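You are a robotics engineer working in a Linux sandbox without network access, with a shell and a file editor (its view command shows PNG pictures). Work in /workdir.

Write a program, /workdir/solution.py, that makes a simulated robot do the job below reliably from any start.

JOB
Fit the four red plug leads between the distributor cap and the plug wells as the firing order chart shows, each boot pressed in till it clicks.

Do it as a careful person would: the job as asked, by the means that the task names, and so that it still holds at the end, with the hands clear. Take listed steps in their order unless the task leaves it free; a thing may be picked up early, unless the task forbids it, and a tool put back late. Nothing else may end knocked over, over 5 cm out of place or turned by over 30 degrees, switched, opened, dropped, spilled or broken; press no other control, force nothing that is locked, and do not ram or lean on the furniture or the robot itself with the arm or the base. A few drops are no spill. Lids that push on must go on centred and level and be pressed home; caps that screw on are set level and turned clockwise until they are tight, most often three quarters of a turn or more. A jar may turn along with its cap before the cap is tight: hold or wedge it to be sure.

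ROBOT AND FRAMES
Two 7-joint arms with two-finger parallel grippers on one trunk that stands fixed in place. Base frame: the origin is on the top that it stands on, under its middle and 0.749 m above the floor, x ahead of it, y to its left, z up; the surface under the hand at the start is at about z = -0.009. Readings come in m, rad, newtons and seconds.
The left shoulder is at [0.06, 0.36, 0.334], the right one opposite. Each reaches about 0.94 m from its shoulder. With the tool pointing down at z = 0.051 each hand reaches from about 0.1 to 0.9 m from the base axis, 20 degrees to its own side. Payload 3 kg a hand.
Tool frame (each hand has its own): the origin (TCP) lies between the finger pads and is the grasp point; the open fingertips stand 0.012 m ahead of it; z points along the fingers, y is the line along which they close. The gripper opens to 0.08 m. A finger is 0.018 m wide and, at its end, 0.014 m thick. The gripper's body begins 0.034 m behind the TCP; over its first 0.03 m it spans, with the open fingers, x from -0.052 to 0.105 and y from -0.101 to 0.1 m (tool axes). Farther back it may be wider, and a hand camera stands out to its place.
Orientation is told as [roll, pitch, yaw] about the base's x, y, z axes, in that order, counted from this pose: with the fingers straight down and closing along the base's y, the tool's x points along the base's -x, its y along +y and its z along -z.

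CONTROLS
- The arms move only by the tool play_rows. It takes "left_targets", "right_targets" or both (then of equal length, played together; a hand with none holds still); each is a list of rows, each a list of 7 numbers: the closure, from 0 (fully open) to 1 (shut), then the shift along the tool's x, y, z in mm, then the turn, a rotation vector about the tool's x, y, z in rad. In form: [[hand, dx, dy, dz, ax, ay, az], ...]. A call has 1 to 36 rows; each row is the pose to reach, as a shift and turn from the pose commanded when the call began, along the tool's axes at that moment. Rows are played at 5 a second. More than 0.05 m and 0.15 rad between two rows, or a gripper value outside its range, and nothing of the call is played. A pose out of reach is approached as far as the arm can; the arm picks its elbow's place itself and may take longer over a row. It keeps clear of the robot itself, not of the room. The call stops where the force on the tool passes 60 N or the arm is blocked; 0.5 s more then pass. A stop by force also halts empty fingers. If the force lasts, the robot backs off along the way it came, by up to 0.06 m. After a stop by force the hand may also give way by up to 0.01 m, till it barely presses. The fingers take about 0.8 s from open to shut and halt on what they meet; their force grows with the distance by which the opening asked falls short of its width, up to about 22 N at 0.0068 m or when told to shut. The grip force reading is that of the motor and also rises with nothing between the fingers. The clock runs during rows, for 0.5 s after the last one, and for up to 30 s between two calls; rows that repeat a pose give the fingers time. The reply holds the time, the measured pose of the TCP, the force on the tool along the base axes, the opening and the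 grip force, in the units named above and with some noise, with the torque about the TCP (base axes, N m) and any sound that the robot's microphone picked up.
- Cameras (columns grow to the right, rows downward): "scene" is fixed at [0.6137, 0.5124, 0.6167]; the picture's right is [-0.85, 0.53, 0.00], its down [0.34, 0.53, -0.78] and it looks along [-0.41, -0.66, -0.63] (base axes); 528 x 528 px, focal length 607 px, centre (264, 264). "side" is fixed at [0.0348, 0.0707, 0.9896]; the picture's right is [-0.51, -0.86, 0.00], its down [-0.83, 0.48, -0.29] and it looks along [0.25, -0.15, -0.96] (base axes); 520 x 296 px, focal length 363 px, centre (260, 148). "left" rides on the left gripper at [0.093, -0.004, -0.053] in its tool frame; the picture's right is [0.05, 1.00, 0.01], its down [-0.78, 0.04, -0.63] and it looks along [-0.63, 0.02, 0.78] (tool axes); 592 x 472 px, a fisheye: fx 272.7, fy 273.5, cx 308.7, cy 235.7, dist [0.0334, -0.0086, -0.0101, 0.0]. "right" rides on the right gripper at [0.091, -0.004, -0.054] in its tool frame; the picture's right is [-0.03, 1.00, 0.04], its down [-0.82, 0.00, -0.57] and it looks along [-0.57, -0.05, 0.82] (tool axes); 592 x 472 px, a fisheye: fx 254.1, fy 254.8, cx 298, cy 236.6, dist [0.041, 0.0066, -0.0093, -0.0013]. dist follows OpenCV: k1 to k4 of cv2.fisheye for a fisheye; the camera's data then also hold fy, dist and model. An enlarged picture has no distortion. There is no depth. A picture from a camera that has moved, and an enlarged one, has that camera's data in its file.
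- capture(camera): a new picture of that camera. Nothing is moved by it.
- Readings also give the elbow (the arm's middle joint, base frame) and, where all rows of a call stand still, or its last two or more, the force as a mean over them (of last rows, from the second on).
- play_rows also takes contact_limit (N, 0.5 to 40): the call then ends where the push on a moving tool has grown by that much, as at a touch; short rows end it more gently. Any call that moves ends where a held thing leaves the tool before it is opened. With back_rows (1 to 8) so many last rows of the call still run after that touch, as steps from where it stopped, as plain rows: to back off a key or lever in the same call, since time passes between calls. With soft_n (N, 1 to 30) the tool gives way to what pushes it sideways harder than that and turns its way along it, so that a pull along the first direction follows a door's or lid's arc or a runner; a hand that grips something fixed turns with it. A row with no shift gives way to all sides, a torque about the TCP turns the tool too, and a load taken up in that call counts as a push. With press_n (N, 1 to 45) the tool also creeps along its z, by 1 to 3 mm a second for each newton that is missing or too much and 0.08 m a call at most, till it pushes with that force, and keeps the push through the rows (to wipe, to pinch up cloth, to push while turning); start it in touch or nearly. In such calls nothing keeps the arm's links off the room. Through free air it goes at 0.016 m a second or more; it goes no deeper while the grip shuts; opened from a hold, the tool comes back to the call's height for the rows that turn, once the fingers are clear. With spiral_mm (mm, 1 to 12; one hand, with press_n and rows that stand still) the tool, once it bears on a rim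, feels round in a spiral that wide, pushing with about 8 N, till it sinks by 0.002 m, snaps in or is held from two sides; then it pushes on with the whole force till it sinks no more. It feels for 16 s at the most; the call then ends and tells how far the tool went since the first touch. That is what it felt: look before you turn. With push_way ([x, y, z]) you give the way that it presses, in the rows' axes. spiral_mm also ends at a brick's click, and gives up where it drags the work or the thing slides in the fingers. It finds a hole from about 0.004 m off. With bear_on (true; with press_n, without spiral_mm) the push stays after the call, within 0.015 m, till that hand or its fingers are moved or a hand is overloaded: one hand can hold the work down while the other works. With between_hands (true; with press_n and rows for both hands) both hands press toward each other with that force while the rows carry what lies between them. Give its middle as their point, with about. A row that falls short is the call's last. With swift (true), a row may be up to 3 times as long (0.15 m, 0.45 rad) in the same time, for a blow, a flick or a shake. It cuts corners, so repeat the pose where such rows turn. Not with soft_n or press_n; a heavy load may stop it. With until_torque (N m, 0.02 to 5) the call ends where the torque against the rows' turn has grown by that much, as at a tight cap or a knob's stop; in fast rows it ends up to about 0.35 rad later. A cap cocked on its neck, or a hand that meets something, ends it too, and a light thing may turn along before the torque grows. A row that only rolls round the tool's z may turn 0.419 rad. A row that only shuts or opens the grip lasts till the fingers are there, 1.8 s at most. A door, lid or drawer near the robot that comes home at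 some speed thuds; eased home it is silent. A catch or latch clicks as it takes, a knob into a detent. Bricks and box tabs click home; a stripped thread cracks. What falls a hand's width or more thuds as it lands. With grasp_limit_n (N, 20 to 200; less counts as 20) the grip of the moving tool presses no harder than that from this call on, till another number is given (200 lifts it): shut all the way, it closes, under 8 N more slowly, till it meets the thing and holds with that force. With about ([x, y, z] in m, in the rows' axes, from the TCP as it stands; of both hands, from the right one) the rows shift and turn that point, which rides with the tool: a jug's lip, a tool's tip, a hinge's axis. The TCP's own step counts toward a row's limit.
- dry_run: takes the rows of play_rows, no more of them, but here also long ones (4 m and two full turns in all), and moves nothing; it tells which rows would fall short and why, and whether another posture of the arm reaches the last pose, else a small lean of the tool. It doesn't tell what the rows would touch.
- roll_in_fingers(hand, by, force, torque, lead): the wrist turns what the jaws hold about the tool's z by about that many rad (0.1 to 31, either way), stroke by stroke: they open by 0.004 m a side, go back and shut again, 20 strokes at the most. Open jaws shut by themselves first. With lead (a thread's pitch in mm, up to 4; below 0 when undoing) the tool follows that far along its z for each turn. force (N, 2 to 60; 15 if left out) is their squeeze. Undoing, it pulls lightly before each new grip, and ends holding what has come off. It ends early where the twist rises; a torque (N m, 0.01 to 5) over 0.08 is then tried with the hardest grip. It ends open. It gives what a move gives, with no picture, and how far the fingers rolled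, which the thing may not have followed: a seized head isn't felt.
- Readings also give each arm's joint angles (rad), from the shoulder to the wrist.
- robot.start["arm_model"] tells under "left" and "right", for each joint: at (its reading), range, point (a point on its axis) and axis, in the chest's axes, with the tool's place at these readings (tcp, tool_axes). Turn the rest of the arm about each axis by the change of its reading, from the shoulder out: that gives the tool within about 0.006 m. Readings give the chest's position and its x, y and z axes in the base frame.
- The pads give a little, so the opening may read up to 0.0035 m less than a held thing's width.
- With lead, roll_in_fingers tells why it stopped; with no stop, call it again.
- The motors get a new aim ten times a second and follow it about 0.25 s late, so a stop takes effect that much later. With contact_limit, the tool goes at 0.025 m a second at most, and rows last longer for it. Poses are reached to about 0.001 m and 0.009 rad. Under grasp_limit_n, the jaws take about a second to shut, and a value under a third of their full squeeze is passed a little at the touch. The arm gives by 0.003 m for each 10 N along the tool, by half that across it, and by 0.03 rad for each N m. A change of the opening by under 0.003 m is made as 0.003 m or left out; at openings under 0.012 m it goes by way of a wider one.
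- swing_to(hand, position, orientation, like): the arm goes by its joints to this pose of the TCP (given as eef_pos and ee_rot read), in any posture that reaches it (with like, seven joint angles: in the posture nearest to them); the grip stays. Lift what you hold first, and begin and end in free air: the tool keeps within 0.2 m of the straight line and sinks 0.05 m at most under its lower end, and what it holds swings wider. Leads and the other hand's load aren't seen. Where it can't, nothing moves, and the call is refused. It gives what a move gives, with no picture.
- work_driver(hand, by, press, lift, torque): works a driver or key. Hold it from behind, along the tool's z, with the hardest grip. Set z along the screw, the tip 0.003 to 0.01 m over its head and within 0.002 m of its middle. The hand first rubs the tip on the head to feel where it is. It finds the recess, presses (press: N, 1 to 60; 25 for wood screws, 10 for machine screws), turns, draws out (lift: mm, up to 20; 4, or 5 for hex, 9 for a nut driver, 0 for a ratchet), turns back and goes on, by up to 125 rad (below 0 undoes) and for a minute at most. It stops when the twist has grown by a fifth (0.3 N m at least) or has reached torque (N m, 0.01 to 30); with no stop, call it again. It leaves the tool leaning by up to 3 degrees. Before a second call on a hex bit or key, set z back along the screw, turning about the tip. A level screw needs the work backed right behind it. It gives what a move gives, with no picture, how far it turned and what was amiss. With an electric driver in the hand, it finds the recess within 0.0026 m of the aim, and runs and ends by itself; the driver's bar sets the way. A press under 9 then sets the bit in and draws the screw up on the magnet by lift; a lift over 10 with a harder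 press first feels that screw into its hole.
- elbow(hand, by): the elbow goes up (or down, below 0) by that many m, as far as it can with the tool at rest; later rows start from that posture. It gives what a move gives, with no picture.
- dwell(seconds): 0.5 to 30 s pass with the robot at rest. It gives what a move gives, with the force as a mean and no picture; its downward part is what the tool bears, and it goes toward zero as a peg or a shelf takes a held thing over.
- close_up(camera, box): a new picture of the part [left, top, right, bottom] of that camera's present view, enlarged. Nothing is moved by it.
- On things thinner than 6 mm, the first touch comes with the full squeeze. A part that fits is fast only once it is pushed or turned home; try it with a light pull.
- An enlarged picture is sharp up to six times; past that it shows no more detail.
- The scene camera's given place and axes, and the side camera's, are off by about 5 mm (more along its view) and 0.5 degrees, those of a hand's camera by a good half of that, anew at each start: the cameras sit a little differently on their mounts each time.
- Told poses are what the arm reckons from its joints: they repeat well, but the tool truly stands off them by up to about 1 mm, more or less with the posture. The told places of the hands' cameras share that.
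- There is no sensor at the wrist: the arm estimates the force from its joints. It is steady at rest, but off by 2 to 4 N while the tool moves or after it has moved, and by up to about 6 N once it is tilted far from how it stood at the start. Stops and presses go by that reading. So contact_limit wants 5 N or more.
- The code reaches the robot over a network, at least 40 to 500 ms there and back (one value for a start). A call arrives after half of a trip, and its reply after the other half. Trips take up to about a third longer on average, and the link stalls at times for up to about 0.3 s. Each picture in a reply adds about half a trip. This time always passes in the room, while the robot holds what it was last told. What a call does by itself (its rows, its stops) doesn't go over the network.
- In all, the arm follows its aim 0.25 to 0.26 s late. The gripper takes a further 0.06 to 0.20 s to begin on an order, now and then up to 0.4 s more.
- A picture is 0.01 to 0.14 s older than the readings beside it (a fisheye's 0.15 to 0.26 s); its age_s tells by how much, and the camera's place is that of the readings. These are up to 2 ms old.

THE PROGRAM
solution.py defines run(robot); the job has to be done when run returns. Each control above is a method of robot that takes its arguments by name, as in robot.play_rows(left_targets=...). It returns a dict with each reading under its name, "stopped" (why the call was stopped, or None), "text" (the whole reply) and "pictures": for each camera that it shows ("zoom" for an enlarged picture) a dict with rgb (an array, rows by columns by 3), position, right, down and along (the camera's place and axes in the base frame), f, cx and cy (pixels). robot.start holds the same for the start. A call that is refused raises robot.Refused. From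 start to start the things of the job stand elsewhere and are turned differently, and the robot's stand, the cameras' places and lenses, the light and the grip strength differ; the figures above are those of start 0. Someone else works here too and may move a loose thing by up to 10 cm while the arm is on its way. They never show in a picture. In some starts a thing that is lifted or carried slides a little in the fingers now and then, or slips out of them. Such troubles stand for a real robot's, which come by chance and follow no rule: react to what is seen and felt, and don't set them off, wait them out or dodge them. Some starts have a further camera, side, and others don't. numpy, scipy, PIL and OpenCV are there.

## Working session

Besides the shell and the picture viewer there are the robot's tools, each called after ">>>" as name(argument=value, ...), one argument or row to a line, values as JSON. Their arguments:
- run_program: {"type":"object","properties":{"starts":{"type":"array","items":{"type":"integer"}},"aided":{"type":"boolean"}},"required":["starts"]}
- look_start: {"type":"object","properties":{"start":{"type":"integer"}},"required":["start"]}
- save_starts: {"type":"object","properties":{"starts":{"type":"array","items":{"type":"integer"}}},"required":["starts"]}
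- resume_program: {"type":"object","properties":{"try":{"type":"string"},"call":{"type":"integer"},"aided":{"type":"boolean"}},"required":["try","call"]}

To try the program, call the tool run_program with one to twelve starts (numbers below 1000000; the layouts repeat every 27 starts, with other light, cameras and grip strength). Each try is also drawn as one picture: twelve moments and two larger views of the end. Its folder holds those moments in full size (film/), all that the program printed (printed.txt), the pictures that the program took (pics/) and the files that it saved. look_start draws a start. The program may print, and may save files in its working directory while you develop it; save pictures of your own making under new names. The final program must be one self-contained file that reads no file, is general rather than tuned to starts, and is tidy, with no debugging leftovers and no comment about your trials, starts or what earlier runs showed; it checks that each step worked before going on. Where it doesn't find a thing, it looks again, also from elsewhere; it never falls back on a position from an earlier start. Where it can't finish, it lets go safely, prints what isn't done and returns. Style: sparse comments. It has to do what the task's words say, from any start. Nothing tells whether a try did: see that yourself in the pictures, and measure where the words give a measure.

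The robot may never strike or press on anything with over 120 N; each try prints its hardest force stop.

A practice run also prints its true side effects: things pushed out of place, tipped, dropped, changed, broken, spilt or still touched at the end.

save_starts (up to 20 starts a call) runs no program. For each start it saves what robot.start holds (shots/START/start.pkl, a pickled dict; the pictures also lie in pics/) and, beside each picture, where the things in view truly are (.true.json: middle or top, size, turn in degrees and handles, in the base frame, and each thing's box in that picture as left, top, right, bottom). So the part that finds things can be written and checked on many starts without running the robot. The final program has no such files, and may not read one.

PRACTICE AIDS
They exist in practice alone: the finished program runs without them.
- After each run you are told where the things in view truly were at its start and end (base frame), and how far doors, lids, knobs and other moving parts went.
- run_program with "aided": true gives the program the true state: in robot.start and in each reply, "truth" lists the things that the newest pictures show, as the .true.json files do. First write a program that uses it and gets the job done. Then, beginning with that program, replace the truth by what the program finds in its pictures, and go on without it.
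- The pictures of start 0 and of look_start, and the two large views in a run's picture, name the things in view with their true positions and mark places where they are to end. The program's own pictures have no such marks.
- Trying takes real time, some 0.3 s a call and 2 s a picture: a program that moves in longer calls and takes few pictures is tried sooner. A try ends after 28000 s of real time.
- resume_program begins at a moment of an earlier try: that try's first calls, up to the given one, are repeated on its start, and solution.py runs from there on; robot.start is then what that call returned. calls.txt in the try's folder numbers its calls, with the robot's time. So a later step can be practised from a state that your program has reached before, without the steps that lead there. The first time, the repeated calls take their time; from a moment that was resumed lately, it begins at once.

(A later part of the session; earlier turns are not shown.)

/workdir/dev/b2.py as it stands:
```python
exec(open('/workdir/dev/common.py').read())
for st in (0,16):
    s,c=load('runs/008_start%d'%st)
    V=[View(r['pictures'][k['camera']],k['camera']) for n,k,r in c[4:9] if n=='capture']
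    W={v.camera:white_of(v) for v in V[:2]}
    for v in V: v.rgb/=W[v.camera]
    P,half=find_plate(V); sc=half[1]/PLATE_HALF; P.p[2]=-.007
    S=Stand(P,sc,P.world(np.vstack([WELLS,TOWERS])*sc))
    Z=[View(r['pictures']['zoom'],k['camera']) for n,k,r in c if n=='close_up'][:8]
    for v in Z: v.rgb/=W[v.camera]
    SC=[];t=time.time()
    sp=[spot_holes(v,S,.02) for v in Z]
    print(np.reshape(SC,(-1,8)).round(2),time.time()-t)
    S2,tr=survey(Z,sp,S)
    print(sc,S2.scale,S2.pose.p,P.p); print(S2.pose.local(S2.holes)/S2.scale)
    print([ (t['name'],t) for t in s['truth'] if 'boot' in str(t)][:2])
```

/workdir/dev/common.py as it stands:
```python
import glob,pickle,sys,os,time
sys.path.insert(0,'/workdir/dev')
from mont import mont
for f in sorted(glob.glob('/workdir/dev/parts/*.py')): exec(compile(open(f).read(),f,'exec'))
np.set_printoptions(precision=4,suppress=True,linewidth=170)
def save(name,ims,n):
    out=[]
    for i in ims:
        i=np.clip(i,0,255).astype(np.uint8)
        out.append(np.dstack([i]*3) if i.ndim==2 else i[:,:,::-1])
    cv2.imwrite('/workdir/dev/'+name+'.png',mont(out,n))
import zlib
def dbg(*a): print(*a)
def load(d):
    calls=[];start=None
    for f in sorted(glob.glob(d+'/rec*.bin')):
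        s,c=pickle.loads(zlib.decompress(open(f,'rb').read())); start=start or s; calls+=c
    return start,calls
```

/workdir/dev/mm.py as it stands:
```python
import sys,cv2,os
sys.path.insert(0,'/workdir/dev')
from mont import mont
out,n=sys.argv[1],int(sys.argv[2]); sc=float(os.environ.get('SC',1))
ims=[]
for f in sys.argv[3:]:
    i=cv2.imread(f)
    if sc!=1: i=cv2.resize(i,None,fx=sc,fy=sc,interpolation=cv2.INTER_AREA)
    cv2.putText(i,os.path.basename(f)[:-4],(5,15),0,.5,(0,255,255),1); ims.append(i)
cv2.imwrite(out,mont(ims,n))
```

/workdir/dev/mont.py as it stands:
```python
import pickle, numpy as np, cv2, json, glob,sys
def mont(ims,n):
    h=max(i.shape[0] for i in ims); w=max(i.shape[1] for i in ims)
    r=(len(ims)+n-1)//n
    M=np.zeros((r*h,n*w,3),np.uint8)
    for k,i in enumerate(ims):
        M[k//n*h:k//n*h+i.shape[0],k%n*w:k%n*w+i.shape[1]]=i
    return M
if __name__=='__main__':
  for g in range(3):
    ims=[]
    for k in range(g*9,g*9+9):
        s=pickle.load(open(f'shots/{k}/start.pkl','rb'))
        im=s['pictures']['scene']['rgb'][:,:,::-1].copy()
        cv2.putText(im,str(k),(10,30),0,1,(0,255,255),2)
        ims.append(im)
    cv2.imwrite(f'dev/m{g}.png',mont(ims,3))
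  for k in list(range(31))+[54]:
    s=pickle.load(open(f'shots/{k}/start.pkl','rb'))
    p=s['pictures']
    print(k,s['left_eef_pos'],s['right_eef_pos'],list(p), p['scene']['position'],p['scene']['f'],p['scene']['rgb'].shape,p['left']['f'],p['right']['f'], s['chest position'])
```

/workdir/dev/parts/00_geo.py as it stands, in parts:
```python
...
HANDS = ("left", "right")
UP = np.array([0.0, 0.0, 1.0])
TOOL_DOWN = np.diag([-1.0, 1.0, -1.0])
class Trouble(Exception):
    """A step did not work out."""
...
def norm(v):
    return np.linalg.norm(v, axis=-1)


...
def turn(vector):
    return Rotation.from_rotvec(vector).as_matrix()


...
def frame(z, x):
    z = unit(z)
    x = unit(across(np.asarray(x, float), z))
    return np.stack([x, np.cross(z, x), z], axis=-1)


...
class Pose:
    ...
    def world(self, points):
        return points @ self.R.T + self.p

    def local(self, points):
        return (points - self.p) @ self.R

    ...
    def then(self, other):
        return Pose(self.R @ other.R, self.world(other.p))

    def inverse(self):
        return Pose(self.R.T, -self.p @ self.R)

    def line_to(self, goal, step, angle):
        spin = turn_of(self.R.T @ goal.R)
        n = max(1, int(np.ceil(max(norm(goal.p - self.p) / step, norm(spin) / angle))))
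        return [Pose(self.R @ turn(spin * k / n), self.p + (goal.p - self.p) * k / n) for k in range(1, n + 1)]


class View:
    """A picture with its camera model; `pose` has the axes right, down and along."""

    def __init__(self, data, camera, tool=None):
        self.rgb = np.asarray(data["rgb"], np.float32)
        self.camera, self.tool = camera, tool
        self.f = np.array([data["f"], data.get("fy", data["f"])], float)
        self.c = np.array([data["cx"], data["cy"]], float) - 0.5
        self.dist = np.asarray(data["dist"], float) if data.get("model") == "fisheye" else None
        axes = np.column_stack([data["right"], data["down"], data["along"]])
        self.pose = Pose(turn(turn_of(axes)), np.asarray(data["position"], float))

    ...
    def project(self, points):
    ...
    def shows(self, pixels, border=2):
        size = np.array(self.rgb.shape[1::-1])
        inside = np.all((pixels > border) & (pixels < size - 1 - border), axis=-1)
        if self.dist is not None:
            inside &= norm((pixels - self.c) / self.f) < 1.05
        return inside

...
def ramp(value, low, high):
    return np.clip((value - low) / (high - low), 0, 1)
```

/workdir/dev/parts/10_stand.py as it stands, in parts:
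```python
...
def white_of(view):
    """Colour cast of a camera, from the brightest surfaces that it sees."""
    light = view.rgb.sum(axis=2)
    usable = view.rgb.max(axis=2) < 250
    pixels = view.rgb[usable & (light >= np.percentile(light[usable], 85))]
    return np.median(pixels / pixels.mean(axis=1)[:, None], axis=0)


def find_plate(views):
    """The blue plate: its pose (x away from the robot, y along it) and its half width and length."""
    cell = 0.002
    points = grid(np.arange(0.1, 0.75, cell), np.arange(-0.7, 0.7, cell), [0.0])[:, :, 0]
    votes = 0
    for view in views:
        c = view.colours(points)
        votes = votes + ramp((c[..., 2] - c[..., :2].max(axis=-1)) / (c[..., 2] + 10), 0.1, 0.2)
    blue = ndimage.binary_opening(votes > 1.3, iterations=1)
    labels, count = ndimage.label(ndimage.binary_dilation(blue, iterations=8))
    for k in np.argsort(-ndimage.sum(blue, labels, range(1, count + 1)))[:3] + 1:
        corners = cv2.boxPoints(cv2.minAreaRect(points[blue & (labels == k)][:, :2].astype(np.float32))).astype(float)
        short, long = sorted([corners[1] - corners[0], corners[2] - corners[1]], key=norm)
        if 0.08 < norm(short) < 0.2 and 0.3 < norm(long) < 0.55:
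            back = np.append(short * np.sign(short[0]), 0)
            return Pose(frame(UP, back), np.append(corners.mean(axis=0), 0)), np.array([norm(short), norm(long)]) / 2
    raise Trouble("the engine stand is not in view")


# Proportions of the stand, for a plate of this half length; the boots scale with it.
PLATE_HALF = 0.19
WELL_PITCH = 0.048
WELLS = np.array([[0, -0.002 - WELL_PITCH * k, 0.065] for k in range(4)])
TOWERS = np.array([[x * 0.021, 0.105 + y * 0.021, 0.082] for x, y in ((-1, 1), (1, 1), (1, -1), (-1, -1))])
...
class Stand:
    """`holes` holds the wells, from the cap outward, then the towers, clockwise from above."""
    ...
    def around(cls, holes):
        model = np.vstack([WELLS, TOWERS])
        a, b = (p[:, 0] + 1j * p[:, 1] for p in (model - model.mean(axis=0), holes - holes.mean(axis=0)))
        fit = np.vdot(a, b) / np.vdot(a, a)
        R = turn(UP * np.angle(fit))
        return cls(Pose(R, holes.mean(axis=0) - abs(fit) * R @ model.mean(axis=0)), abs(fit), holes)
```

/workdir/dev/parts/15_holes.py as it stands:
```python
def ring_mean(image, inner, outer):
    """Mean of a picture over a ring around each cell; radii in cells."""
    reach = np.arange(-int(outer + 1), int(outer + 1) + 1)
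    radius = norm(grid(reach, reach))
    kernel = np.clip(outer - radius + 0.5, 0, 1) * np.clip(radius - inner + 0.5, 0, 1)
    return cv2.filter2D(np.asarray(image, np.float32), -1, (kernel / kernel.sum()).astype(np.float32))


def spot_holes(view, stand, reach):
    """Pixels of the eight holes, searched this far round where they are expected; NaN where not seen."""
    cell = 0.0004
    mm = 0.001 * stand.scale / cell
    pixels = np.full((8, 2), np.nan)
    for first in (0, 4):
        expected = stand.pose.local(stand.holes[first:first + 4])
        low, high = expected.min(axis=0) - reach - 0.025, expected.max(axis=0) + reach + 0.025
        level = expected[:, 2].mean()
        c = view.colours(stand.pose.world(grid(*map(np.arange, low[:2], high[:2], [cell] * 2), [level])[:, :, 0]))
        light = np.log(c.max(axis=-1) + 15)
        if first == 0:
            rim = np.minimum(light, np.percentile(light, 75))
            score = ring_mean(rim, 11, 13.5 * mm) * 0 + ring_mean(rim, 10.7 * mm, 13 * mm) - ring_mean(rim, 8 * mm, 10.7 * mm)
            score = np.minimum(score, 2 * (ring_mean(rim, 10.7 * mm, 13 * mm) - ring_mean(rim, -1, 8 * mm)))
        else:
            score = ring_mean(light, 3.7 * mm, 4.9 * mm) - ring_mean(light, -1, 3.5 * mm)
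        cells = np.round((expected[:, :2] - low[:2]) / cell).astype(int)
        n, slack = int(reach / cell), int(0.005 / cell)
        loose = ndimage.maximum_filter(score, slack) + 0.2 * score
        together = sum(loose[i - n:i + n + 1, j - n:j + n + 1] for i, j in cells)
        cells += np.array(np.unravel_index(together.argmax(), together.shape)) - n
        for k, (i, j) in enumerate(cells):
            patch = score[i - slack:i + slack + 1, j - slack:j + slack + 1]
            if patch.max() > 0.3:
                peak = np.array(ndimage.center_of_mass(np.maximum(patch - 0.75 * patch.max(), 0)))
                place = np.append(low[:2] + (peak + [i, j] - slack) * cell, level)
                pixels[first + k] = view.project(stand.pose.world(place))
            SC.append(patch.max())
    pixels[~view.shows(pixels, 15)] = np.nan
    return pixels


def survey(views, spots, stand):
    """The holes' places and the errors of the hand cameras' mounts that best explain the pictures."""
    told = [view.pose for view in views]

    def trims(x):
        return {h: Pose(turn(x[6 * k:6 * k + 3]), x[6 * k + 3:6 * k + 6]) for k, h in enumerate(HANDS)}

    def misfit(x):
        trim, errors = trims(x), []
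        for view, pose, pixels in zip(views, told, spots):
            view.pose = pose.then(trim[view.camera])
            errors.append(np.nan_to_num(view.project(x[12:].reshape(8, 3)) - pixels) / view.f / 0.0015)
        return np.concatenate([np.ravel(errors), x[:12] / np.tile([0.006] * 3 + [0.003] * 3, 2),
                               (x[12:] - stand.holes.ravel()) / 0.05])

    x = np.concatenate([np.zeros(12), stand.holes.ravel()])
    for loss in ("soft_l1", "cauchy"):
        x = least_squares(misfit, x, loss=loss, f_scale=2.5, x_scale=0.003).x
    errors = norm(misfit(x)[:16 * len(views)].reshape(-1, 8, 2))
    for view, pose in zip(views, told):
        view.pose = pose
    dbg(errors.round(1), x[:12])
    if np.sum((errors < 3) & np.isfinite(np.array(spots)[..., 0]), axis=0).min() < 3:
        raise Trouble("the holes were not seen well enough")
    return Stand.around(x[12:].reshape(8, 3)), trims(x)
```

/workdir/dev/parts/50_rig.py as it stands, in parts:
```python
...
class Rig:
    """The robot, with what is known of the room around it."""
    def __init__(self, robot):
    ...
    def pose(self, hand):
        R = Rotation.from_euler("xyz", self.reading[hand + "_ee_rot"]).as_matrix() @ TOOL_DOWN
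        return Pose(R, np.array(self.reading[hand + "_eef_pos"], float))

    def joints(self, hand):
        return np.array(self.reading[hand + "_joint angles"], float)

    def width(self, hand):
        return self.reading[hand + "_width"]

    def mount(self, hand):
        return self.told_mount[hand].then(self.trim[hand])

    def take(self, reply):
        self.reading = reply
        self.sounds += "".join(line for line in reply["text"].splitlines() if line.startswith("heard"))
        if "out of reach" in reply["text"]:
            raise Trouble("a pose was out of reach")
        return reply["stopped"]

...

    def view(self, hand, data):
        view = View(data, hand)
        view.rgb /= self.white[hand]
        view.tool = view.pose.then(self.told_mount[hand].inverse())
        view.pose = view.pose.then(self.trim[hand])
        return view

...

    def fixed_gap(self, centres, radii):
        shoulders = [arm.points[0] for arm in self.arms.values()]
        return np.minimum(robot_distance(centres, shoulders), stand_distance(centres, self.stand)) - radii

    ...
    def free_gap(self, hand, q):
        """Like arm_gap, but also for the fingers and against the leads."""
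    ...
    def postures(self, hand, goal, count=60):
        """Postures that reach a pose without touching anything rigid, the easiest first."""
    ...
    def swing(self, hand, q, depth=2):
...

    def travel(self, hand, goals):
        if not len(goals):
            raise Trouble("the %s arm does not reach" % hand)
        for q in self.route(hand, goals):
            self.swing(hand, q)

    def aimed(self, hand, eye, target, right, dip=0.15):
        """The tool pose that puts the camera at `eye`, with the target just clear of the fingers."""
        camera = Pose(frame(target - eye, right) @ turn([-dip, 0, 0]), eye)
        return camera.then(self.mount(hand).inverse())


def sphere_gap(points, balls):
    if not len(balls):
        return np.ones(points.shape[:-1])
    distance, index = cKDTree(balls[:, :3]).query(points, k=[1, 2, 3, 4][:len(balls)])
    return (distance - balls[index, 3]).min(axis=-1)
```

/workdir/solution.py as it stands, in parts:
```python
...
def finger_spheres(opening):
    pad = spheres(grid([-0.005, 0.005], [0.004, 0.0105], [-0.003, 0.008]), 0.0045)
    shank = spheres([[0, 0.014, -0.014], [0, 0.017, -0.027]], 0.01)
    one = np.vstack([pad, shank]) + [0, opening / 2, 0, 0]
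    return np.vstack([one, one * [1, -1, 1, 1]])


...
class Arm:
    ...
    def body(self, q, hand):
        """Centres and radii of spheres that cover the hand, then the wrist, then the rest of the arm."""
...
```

View /workdir/dev/v.png

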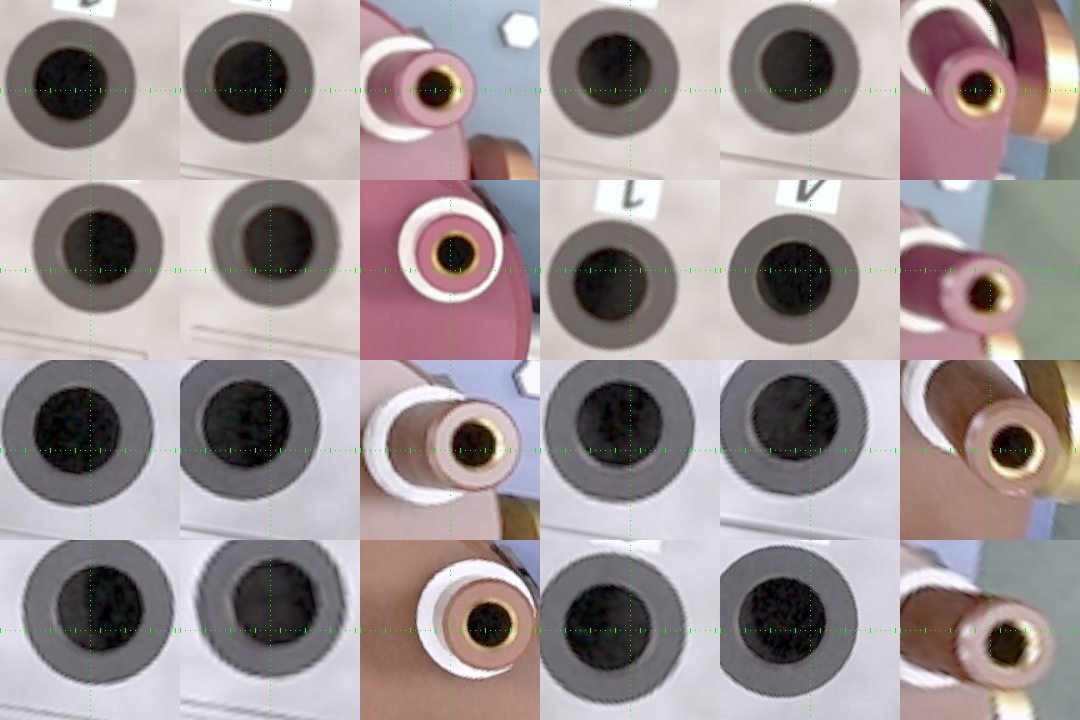

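```bash
cd /workdir && python3 - <<'E'
f='dev/parts/15_holes.py';s=open(f).read()
a=s.index("        light = np.log(c.max");b=s.index("        cells = np.round")
s=s[:a]+'''        light = c.max(axis=-1)
        bright = np.percentile(light, 70)
        dark = 1 - (ramp(light, 0.35 * bright, 0.7 * bright) if first == 0 else ramp(light, 15, 0.6 * bright))
        radius, rim = (13 * mm, 16 * mm) if first == 0 else (3.5 * mm, 6 * mm)
        score = ring_mean(dark, radius - 4 * mm, radius) - ring_mean(dark, radius, rim)
'''+s[b:]
open(f,'w').write(s)
E
python3 dev/b2.py
```

```text
[[0.95 0.94 0.94 0.94 0.91 0.9  0.9  0.91]
 [0.93 0.93 0.93 0.94 0.88 0.82 0.84 0.89]
 [0.94 0.93 0.93 0.93 0.95 0.94 0.93 0.94]
 [0.94 0.93 0.95 0.95 0.73 0.74 0.76 0.79]
 [0.93 0.92 0.92 0.91 0.87 0.84 0.82 0.86]
 [0.91 0.9  0.91 0.9  0.82 0.72 0.73 0.82]
 [0.93 0.92 0.9  0.88 0.93 0.91 0.89 0.9 ]
 [0.92 0.92 0.93 0.93 0.65 0.6  0.65 0.72]] 0.3813045024871826
[[0.3 0.2 0.1 0.  0.4 0.6 0.5 0.4]
 [0.5 0.5 0.4 0.3 0.7 0.6 0.5 0.7]
 [0.2 0.3 0.3 0.4 0.2 0.2 0.3 0.3]
 [0.4 0.5 0.6 0.6 0.5 0.4 0.3 0.6]
 [0.5 0.5 0.5 0.4 0.6 0.5 0.7 0.7]
 [0.1 0.1 0.1 0.2 0.4 0.5 0.5 0.2]
 [0.5 0.5 0.6 0.7 0.5 0.2 0.2 0.3]
 [0.3 0.4 0.5 0.5 0.2 0.1 0.2 0. ]] [ 0.0024  0.0033 -0.006   0.0036  0.001   0.0019  0.0015  0.0052 -0.0048  0.0008  0.001  -0.0001]
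0.9941813121540443 1.0039504074435401 [ 0.4038 -0.1354 -0.013 ] [ 0.4028 -0.1413 -0.007 ]
[[ 0.     -0.0015  0.0653]
 [ 0.     -0.0498  0.0654]
 [-0.     -0.0981  0.0655]
 [-0.     -0.1463  0.0656]
 [-0.0209  0.1258  0.0816]
 [ 0.0209  0.1258  0.0816]
 [ 0.0209  0.084   0.0816]
 [-0.0209  0.084   0.0815]]
[('short lead boot', {'name': 'short lead boot', 'centre': [0.225, 0.207, -0.001], 'size': [0.016, 0.016, 0.044], 'yaw': -6.0, 'tilt': 90, 'foot_top_z': [-0.012, 0.009]}), ('long lead boot', {'name': 'long lead boot', 'centre': [0.178, -0.238, 0.001], 'size': [0.02, 0.02, 0.07], 'yaw': -6.0, 'tilt': 90, 'foot_top_z': [-0.012, 0.014]})]
[[0.95 0.95 0.95 0.96 0.92 0.92 0.93 0.92]
 [0.93 0.92 0.92 0.93 0.93 0.91 0.91 0.93]
 [0.94 0.93 0.92 0.92 0.93 0.93 0.93 0.94]
 [0.93 0.94 0.95 0.94 0.88 0.85 0.9  0.9 ]
 [0.81 0.8  0.79 0.79 0.92 0.91 0.91 0.91]
 [0.77 0.75 0.74 0.6  0.91 0.86 0.86 0.91]
 [0.79 0.77 0.76 0.6  0.94 0.94 0.93 0.93]
 [0.77 0.78 0.78 0.79 0.8  0.79 0.81 0.84]] 0.428560733795166
[[0.9 0.6 0.8 0.2 0.5 0.6 0.5 0.5]
 [0.4 0.7 0.9 1.8 0.6 0.4 0.4 0.4]
 [0.3 0.1 0.1 0.8 0.8 0.6 0.4 0.6]
 [0.9 0.3 0.3 1.  0.5 0.8 0.6 0.4]
 [1.  0.2 0.1 0.4 0.7 0.7 0.7 0.7]
 [2.8 2.1 2.1 2.1 2.  1.9 1.8 2. ]
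 [0.5 0.4 0.3 2.3 1.4 1.2 1.  1.3]
 [0.7 0.7 0.7 1.6 1.2 1.3 1.2 1.2]] [-0.0004  0.0023 -0.0054  0.002  -0.0005  0.0115 -0.0033  0.0063 -0.0091  0.0007  0.0023 -0.0016]
1.1617664645113774 1.1162263605874934 [ 0.4154 -0.0787 -0.0094] [ 0.4129 -0.088  -0.007 ]
[[-0.     -0.0011  0.0655]
 [ 0.0001 -0.0496  0.0651]
 [ 0.0001 -0.098   0.0651]
 [-0.0001 -0.1467  0.0653]
 [-0.0209  0.1257  0.0818]
 [ 0.0209  0.1257  0.0817]
 [ 0.0209  0.084   0.0817]
 [-0.0209  0.084   0.0818]]
[('short lead boot', {'name': 'short lead boot', 'centre': [0.216, 0.236, 0.002], 'size': [0.018, 0.018, 0.051], 'yaw': -13.0, 'tilt': 90, 'foot_top_z': [-0.009, 0.014]}), ('long lead boot', {'name': 'long lead boot', 'centre': [0.117, -0.208, 0.005], 'size': [0.023, 0.023, 0.08], 'yaw': -13.0, 'tilt': 90, 'foot_top_z': [-0.01, 0.02]})]
```

```bash
cd /workdir && SC=0.85 python3 dev/mm.py dev/v.png 3 runs/008_start0/pics/04[047]_zoom.png runs/008_start16/pics/04[036]_zoom.png
```

```text
(no output)
```

View /workdir/dev/v.png

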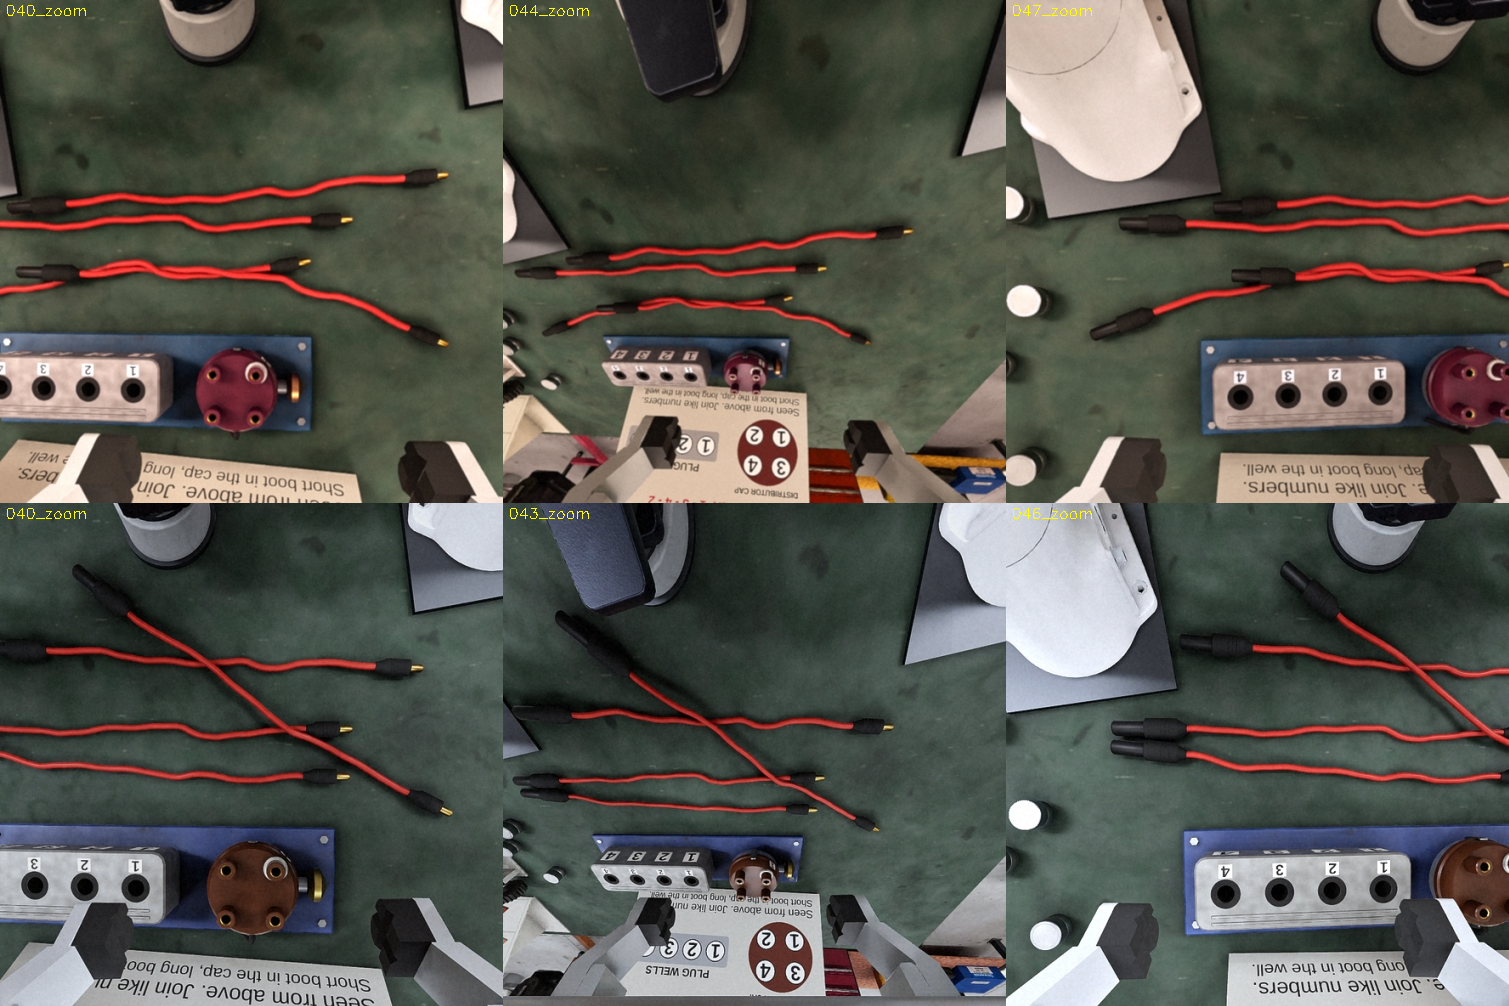

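```bash
cd /workdir && python3 - <<'E'
f='dev/parts/15_holes.py';s=open(f).read()
s=s.replace("            SC.append(patch.max())\n","")
a=s.index("def survey(")
s=s[:a]+'''def adjust(views, spots, stand):
    """The holes' places and the errors of the hand cameras' mounts that best explain the pictures."""
    spread = np.concatenate([np.full(24, 0.05), np.tile([0.006, 0.006, 0.006, 0.003, 0.003, 0.005], 2),
                             np.tile([0.0008] * 3 + [0.0004] * 3, len(views))])
    seen = np.isfinite(np.array(spots)[..., 0])

    def unpack(x):
        x = x * spread
        errors = [Pose(R, p) for R, p in zip(turn(x[24:].reshape(-1, 6)[:, :3]), x[24:].reshape(-1, 6)[:, 3:])]
        return stand.holes + x[:24].reshape(8, 3), dict(zip(HANDS, errors)), errors[2:]

    def misfit(x):
        holes, trim, sags = unpack(x)
        moved = [view.pose.world(view.pose.then(trim[view.camera]).then(sag).local(holes))
                 for view, sag in zip(views, sags)]
        return np.nan_to_num([(v.project(p) - pixels) / v.f / 0.0008 for v, p, pixels in zip(views, moved, spots)])

    x, weight = np.zeros(len(spread)), np.ones(seen.shape)
    for _ in range(4):
        x = least_squares(lambda x: np.append(misfit(x) * weight[..., None], x), x).x
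        weight = 1 / np.hypot(1, norm(misfit(x)) / 2)
    dbg(np.where(seen, norm(misfit(x)), np.nan).round(1), (x * spread)[24:36], np.abs(x[36:]).max())
    if np.sum(seen & (weight > 0.5), axis=0).min() < 3:
        raise Trouble("the holes were not seen well enough")
    holes, trim, _ = unpack(x)
    return Stand.around(holes), trim
'''
s=s.replace('''        light = c.max(axis=-1)
        bright = np.percentile(light, 70)
''','''        light = c.max(axis=-1)
        if np.mean(light > 0) < 0.6:
            continue
        bright = np.percentile(light[light > 0], 70)
''').replace("patch.max() > 0.3","patch.max() > 0.55").replace("view.shows(pixels, 15)","view.shows(np.nan_to_num(pixels), 25)")
open(f,'w').write(s)

f='dev/parts/50_rig.py';s=open(f).read()
a=s.index("    def view(self, hand, data)");b=s.index("    def fixed_gap")
s=s[:a]+'''    def balls(self, hand):
        shape = np.vstack([finger_spheres(self.width(hand)), self.shell[hand]])
        centres, radii = self.arms[hand].body(self.joints(hand), shape)
        centres[0, :len(shape)] = self.pose(hand).world(shape[:, :3])
        return np.column_stack([centres[0], radii])

    def view(self, hand, data):
        view = View(data, hand)
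        view.rgb /= self.white[hand]
        view.pose = view.pose.then(self.trim[hand])
        view.robot = np.vstack([self.balls(h) for h in HANDS])
        return view

    def look(self, hand):
        return self.view(hand, self.robot.capture(camera=hand)["pictures"][hand])

    def zoom(self, hand, point, radius):
        """An enlarged picture of what lies within that radius of a point."""
        lens = self.lens[hand]
        lens.pose = self.pose(hand).then(self.mount(hand))
        half = np.clip(lens.f[0] * np.arctan(radius / norm(point - lens.pose.p)) / 1.1, 45, 145)
        middle = np.clip(lens.project(point), half, np.array(lens.rgb.shape[1::-1]) - half)
        box = np.round([*(middle - half), *(middle + half)]).astype(int).tolist()
        return self.view(hand, self.robot.close_up(camera=hand, box=box)["pictures"]["zoom"])

'''+s[b:]
a=s.index("    def aimed(");b=s.index("def sphere_gap")
s=s[:a]+'''    def peer(self, hand, eye, target, right=(0, 1, 0), dip=0.3):
        """Bring the camera to `eye`, or near it, with the target just clear of the fingers."""
        for stray in np.linspace(0, 1, 16):
            place = eye + stray * self.random.normal([0, 0, 0.03], [0.06, 0.08, 0.03])
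            axes = frame(target - place, right) @ turn([0, 0, stray * self.random.normal(0, 0.6)]) @ turn([-dip, 0, 0])
            q = self.postures(hand, Pose(axes, place).then(self.mount(hand).inverse()))
            try:
                route = self.route(hand, q[self.free_gap(hand, q) > 0.02] if len(q) else q)
            except Trouble:
                continue
            self.follow(hand, route)
            return True
        return False


'''+s[b:]
a=s.index("    def travel(");b=s.index("    def peer")
s=s[:a]+'''    def follow(self, hand, route):
        for q in route:
            self.swing(hand, q)

    def park(self, hand):
        place = np.array([0.33, 0.58 if hand == "left" else -0.58, 0.44])
        if norm(self.pose(hand).p - place) > 0.03:
            self.follow(hand, self.route(hand, self.postures(hand, Pose(TOOL_DOWN, place))))

'''+s[b:]
open(f,'w').write(s)
f='dev/parts/00_geo.py';s=open(f).read()
s=s.replace("def __init__(self, data, camera, tool=None):","def __init__(self, data, camera):").replace("self.camera, self.tool = camera, tool","self.camera = camera\n        self.robot = np.zeros((0, 4))")
s=s.replace('self.rgb = np.asarray(data["rgb"], np.float32)','self.rgb = np.array(data["rgb"], np.float32)')
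open(f,'w').write(s)
E
cat > dev/parts/60_survey.py <<'E'


# ---------------------------------------------------------------- getting to know the work

def locate_stand(rig):
    def both(goals):
        lines = {h: rig.pose(h).line_to(goals[h], 0.04, 0.13) for h in HANDS}
        n = max(map(len, lines.values())) + 1
        rows = {h + "_targets": rig.rows(h, lines[h] + [goals[h]] * (n - len(lines[h]))) for h in HANDS}
        if rig.take(rig.robot.play_rows(**rows)):
            raise Trouble("the arms were stopped on their way up")

    both({h: Pose(rig.pose(h).R, np.append(rig.pose(h).p[:2], 0.38)) for h in HANDS})
    views = []
    for x, y, pitch in ((0.42, 0.21, 0.75), (0.3, 0.21, 0.3), (0.45, 0.35, 0.6), (0.36, 0.16, 0.5)):
        both({h: Pose(turn([0, pitch, 0]) @ TOOL_DOWN, np.array([x, side * y, 0.37]))
              for h, side in zip(HANDS, (1, -1))})
        views += [rig.look(h) for h in HANDS]
        if len(views) == 2:
            for view in views:
                rig.white[view.camera] = white_of(view)
                view.rgb /= rig.white[view.camera]
        else:
            rig.stand = find_stand(views)
            if rig.stand:
                return
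    raise Trouble("the engine stand was not found")


def measure_stand(rig):
    """Measure the holes from several sides with both cameras; gives the pictures."""
    stand = rig.stand
    wells, cap = stand.holes[:4].mean(axis=0), stand.holes[4:].mean(axis=0)
    middle = 0.62 * wells + 0.38 * cap
    shots = [(middle, [0, 0, 0.3], 0, 0.17), (cap, [-0.02, 0.03, 0.19], 1.1, 0.06),
             (wells, [-0.02, -0.04, 0.2], -1.1, 0.11), (middle, [-0.17, 0, 0.24], 0, 0.17)]
    views = []
    for hand, other in (HANDS, HANDS[::-1]):
        rig.park(other)
        for target, offset, yaw, radius in shots:
            if rig.peer(hand, target + stand.pose.R @ offset, target, stand.pose.R @ turn(-yaw * UP)[:, 1], 0.2):
                views.append(rig.zoom(hand, target, radius * stand.scale))
    rig.stand, rig.trim = adjust(views, [spot_holes(view, stand, 0.02) for view in views], stand)
    for view in views:
        view.pose = view.pose.then(rig.trim[view.camera])
    return views


def scan(rig):
    """Wide and enlarged pictures of the bench from six places."""
    views = []
    order = sorted(zip(HANDS, (0.22, -0.12)), key=lambda side: abs(rig.pose(side[0]).p[1]))
    for hand, offset in order:
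        y = rig.stand.pose.p[1] + offset
        for x in (0.17, 0.33, 0.49):
            target = np.array([0.27, y - 0.15 * offset, 0.05])
            if rig.peer(hand, np.array([x, y, 0.46]) + rig.random.normal(0, 0.012, 3), target):
                views += [rig.look(hand), rig.zoom(hand, target, 0.35)]
    return views
E
python3 - <<'E'
f='/workdir/dev/parts/10_stand.py';s=open(f).read()
a=s.index("def find_plate");b=s.index("# Proportions")
fp=s[a:b]; s=s[:a]+s[b:]
fp=fp.replace("def find_plate","def find_stand").replace('"""The blue plate: its pose (x away from the robot, y along it) and its half width and length."""','"""A first estimate of the stand, from its blue plate."""')
fp=fp.replace('''            return Pose(frame(UP, back), np.append(corners.mean(axis=0), 0)), np.array([norm(short), norm(long)]) / 2
    raise Trouble("the engine stand is not in view")
''','''            pose, scale = Pose(frame(UP, back), np.append(corners.mean(axis=0), -0.007)), norm(long) / PLATE_LENGTH
            return Stand(pose, scale, pose.world(np.vstack([WELLS, TOWERS]) * scale))
    return None
''')
s=s.replace("for a plate of this half length","for a plate of this length").replace("PLATE_HALF = 0.19","PLATE_LENGTH = 0.38")
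open(f,'w').write(s+"\n\n"+fp.rstrip()+"\n")
E
cat > dev/e5.py <<'E'

def run(robot):
    rig=Rig(robot)
    locate_stand(rig); s0=rig.stand.scale
    V=measure_stand(rig); S=rig.stand
    T=[t for t in robot.start['truth'] if 'boot' in t['name']]
    print(round(s0,3),round(S.scale,3),S.pose.p)
    c=S.pose.world(np.array([.14,0,.12]))
    rig.peer('right',S.pose.world(np.array([-.17,0,.36])),c,S.pose.R[:,1],.3)
    C=[rig.look('right'),rig.zoom('right',c,.3)]
    W=scan(rig)
    keep('data',dict(stand=S,cal=V,chart=C,scan=W))
    B=[]
    for h,o,k in(('right','left','long'),('left','right','short')):
        L=[t for t in T if k in t['name']]
        if not L: continue
        p=np.array(min(L,key=lambda t:abs(t['centre'][0]-.25))['centre'])
        rig.park(o)
        for off in((-.05,0,.13),(.08,0,.13)):
            if rig.peer(h,p+off,p): B.append(rig.zoom(h,p,.055 if k=='long' else .04))
    keep('boots',B)
E
cat >> dev/dbg.py <<'E'
def _plain(o):
    if isinstance(o, dict): return {k: _plain(v) for k, v in o.items()}
    if isinstance(o, (list, tuple)): return [_plain(v) for v in o]
    if type(o).__name__ in ("View", "Pose", "Stand", "Boot", "Lead", "Kind"):
        d = {k: _plain(v) for k, v in vars(o).items() if k not in ("maps", "ridges")}
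        if "rgb" in d: d["rgb"] = np.clip(d["rgb"] + .5, 0, 255).astype(np.uint8)
        return dict(d, _cls=type(o).__name__)
    return o
def keep(name, o):
    open(name + ".bin", "wb").write(_zl.compress(_pk.dumps(_plain(o)), 1))
E
cat >> dev/common.py <<'E'
def _obj(o):
    if isinstance(o,list): return [_obj(v) for v in o]
    if isinstance(o,dict):
        d={k:_obj(v) for k,v in o.items()}
        if '_cls' in d:
            x=object.__new__(globals()[d.pop('_cls')])
            if 'rgb' in d: d['rgb']=d['rgb'].astype(np.float32)
            vars(x).update(d); return x
        return d
    return o
def kept(f): return _obj(pickle.loads(zlib.decompress(open(f,'rb').read())))
def keep(*a): pass
E
cat dev/parts/*.py dev/e5.py dev/dbg.py > solution.py; python3 -c "import solution"; df -h /workdir | tail -1; du -sh runs
```

```text
/dev/vda        252G  1.9G   80G   3% /
306M	runs
```

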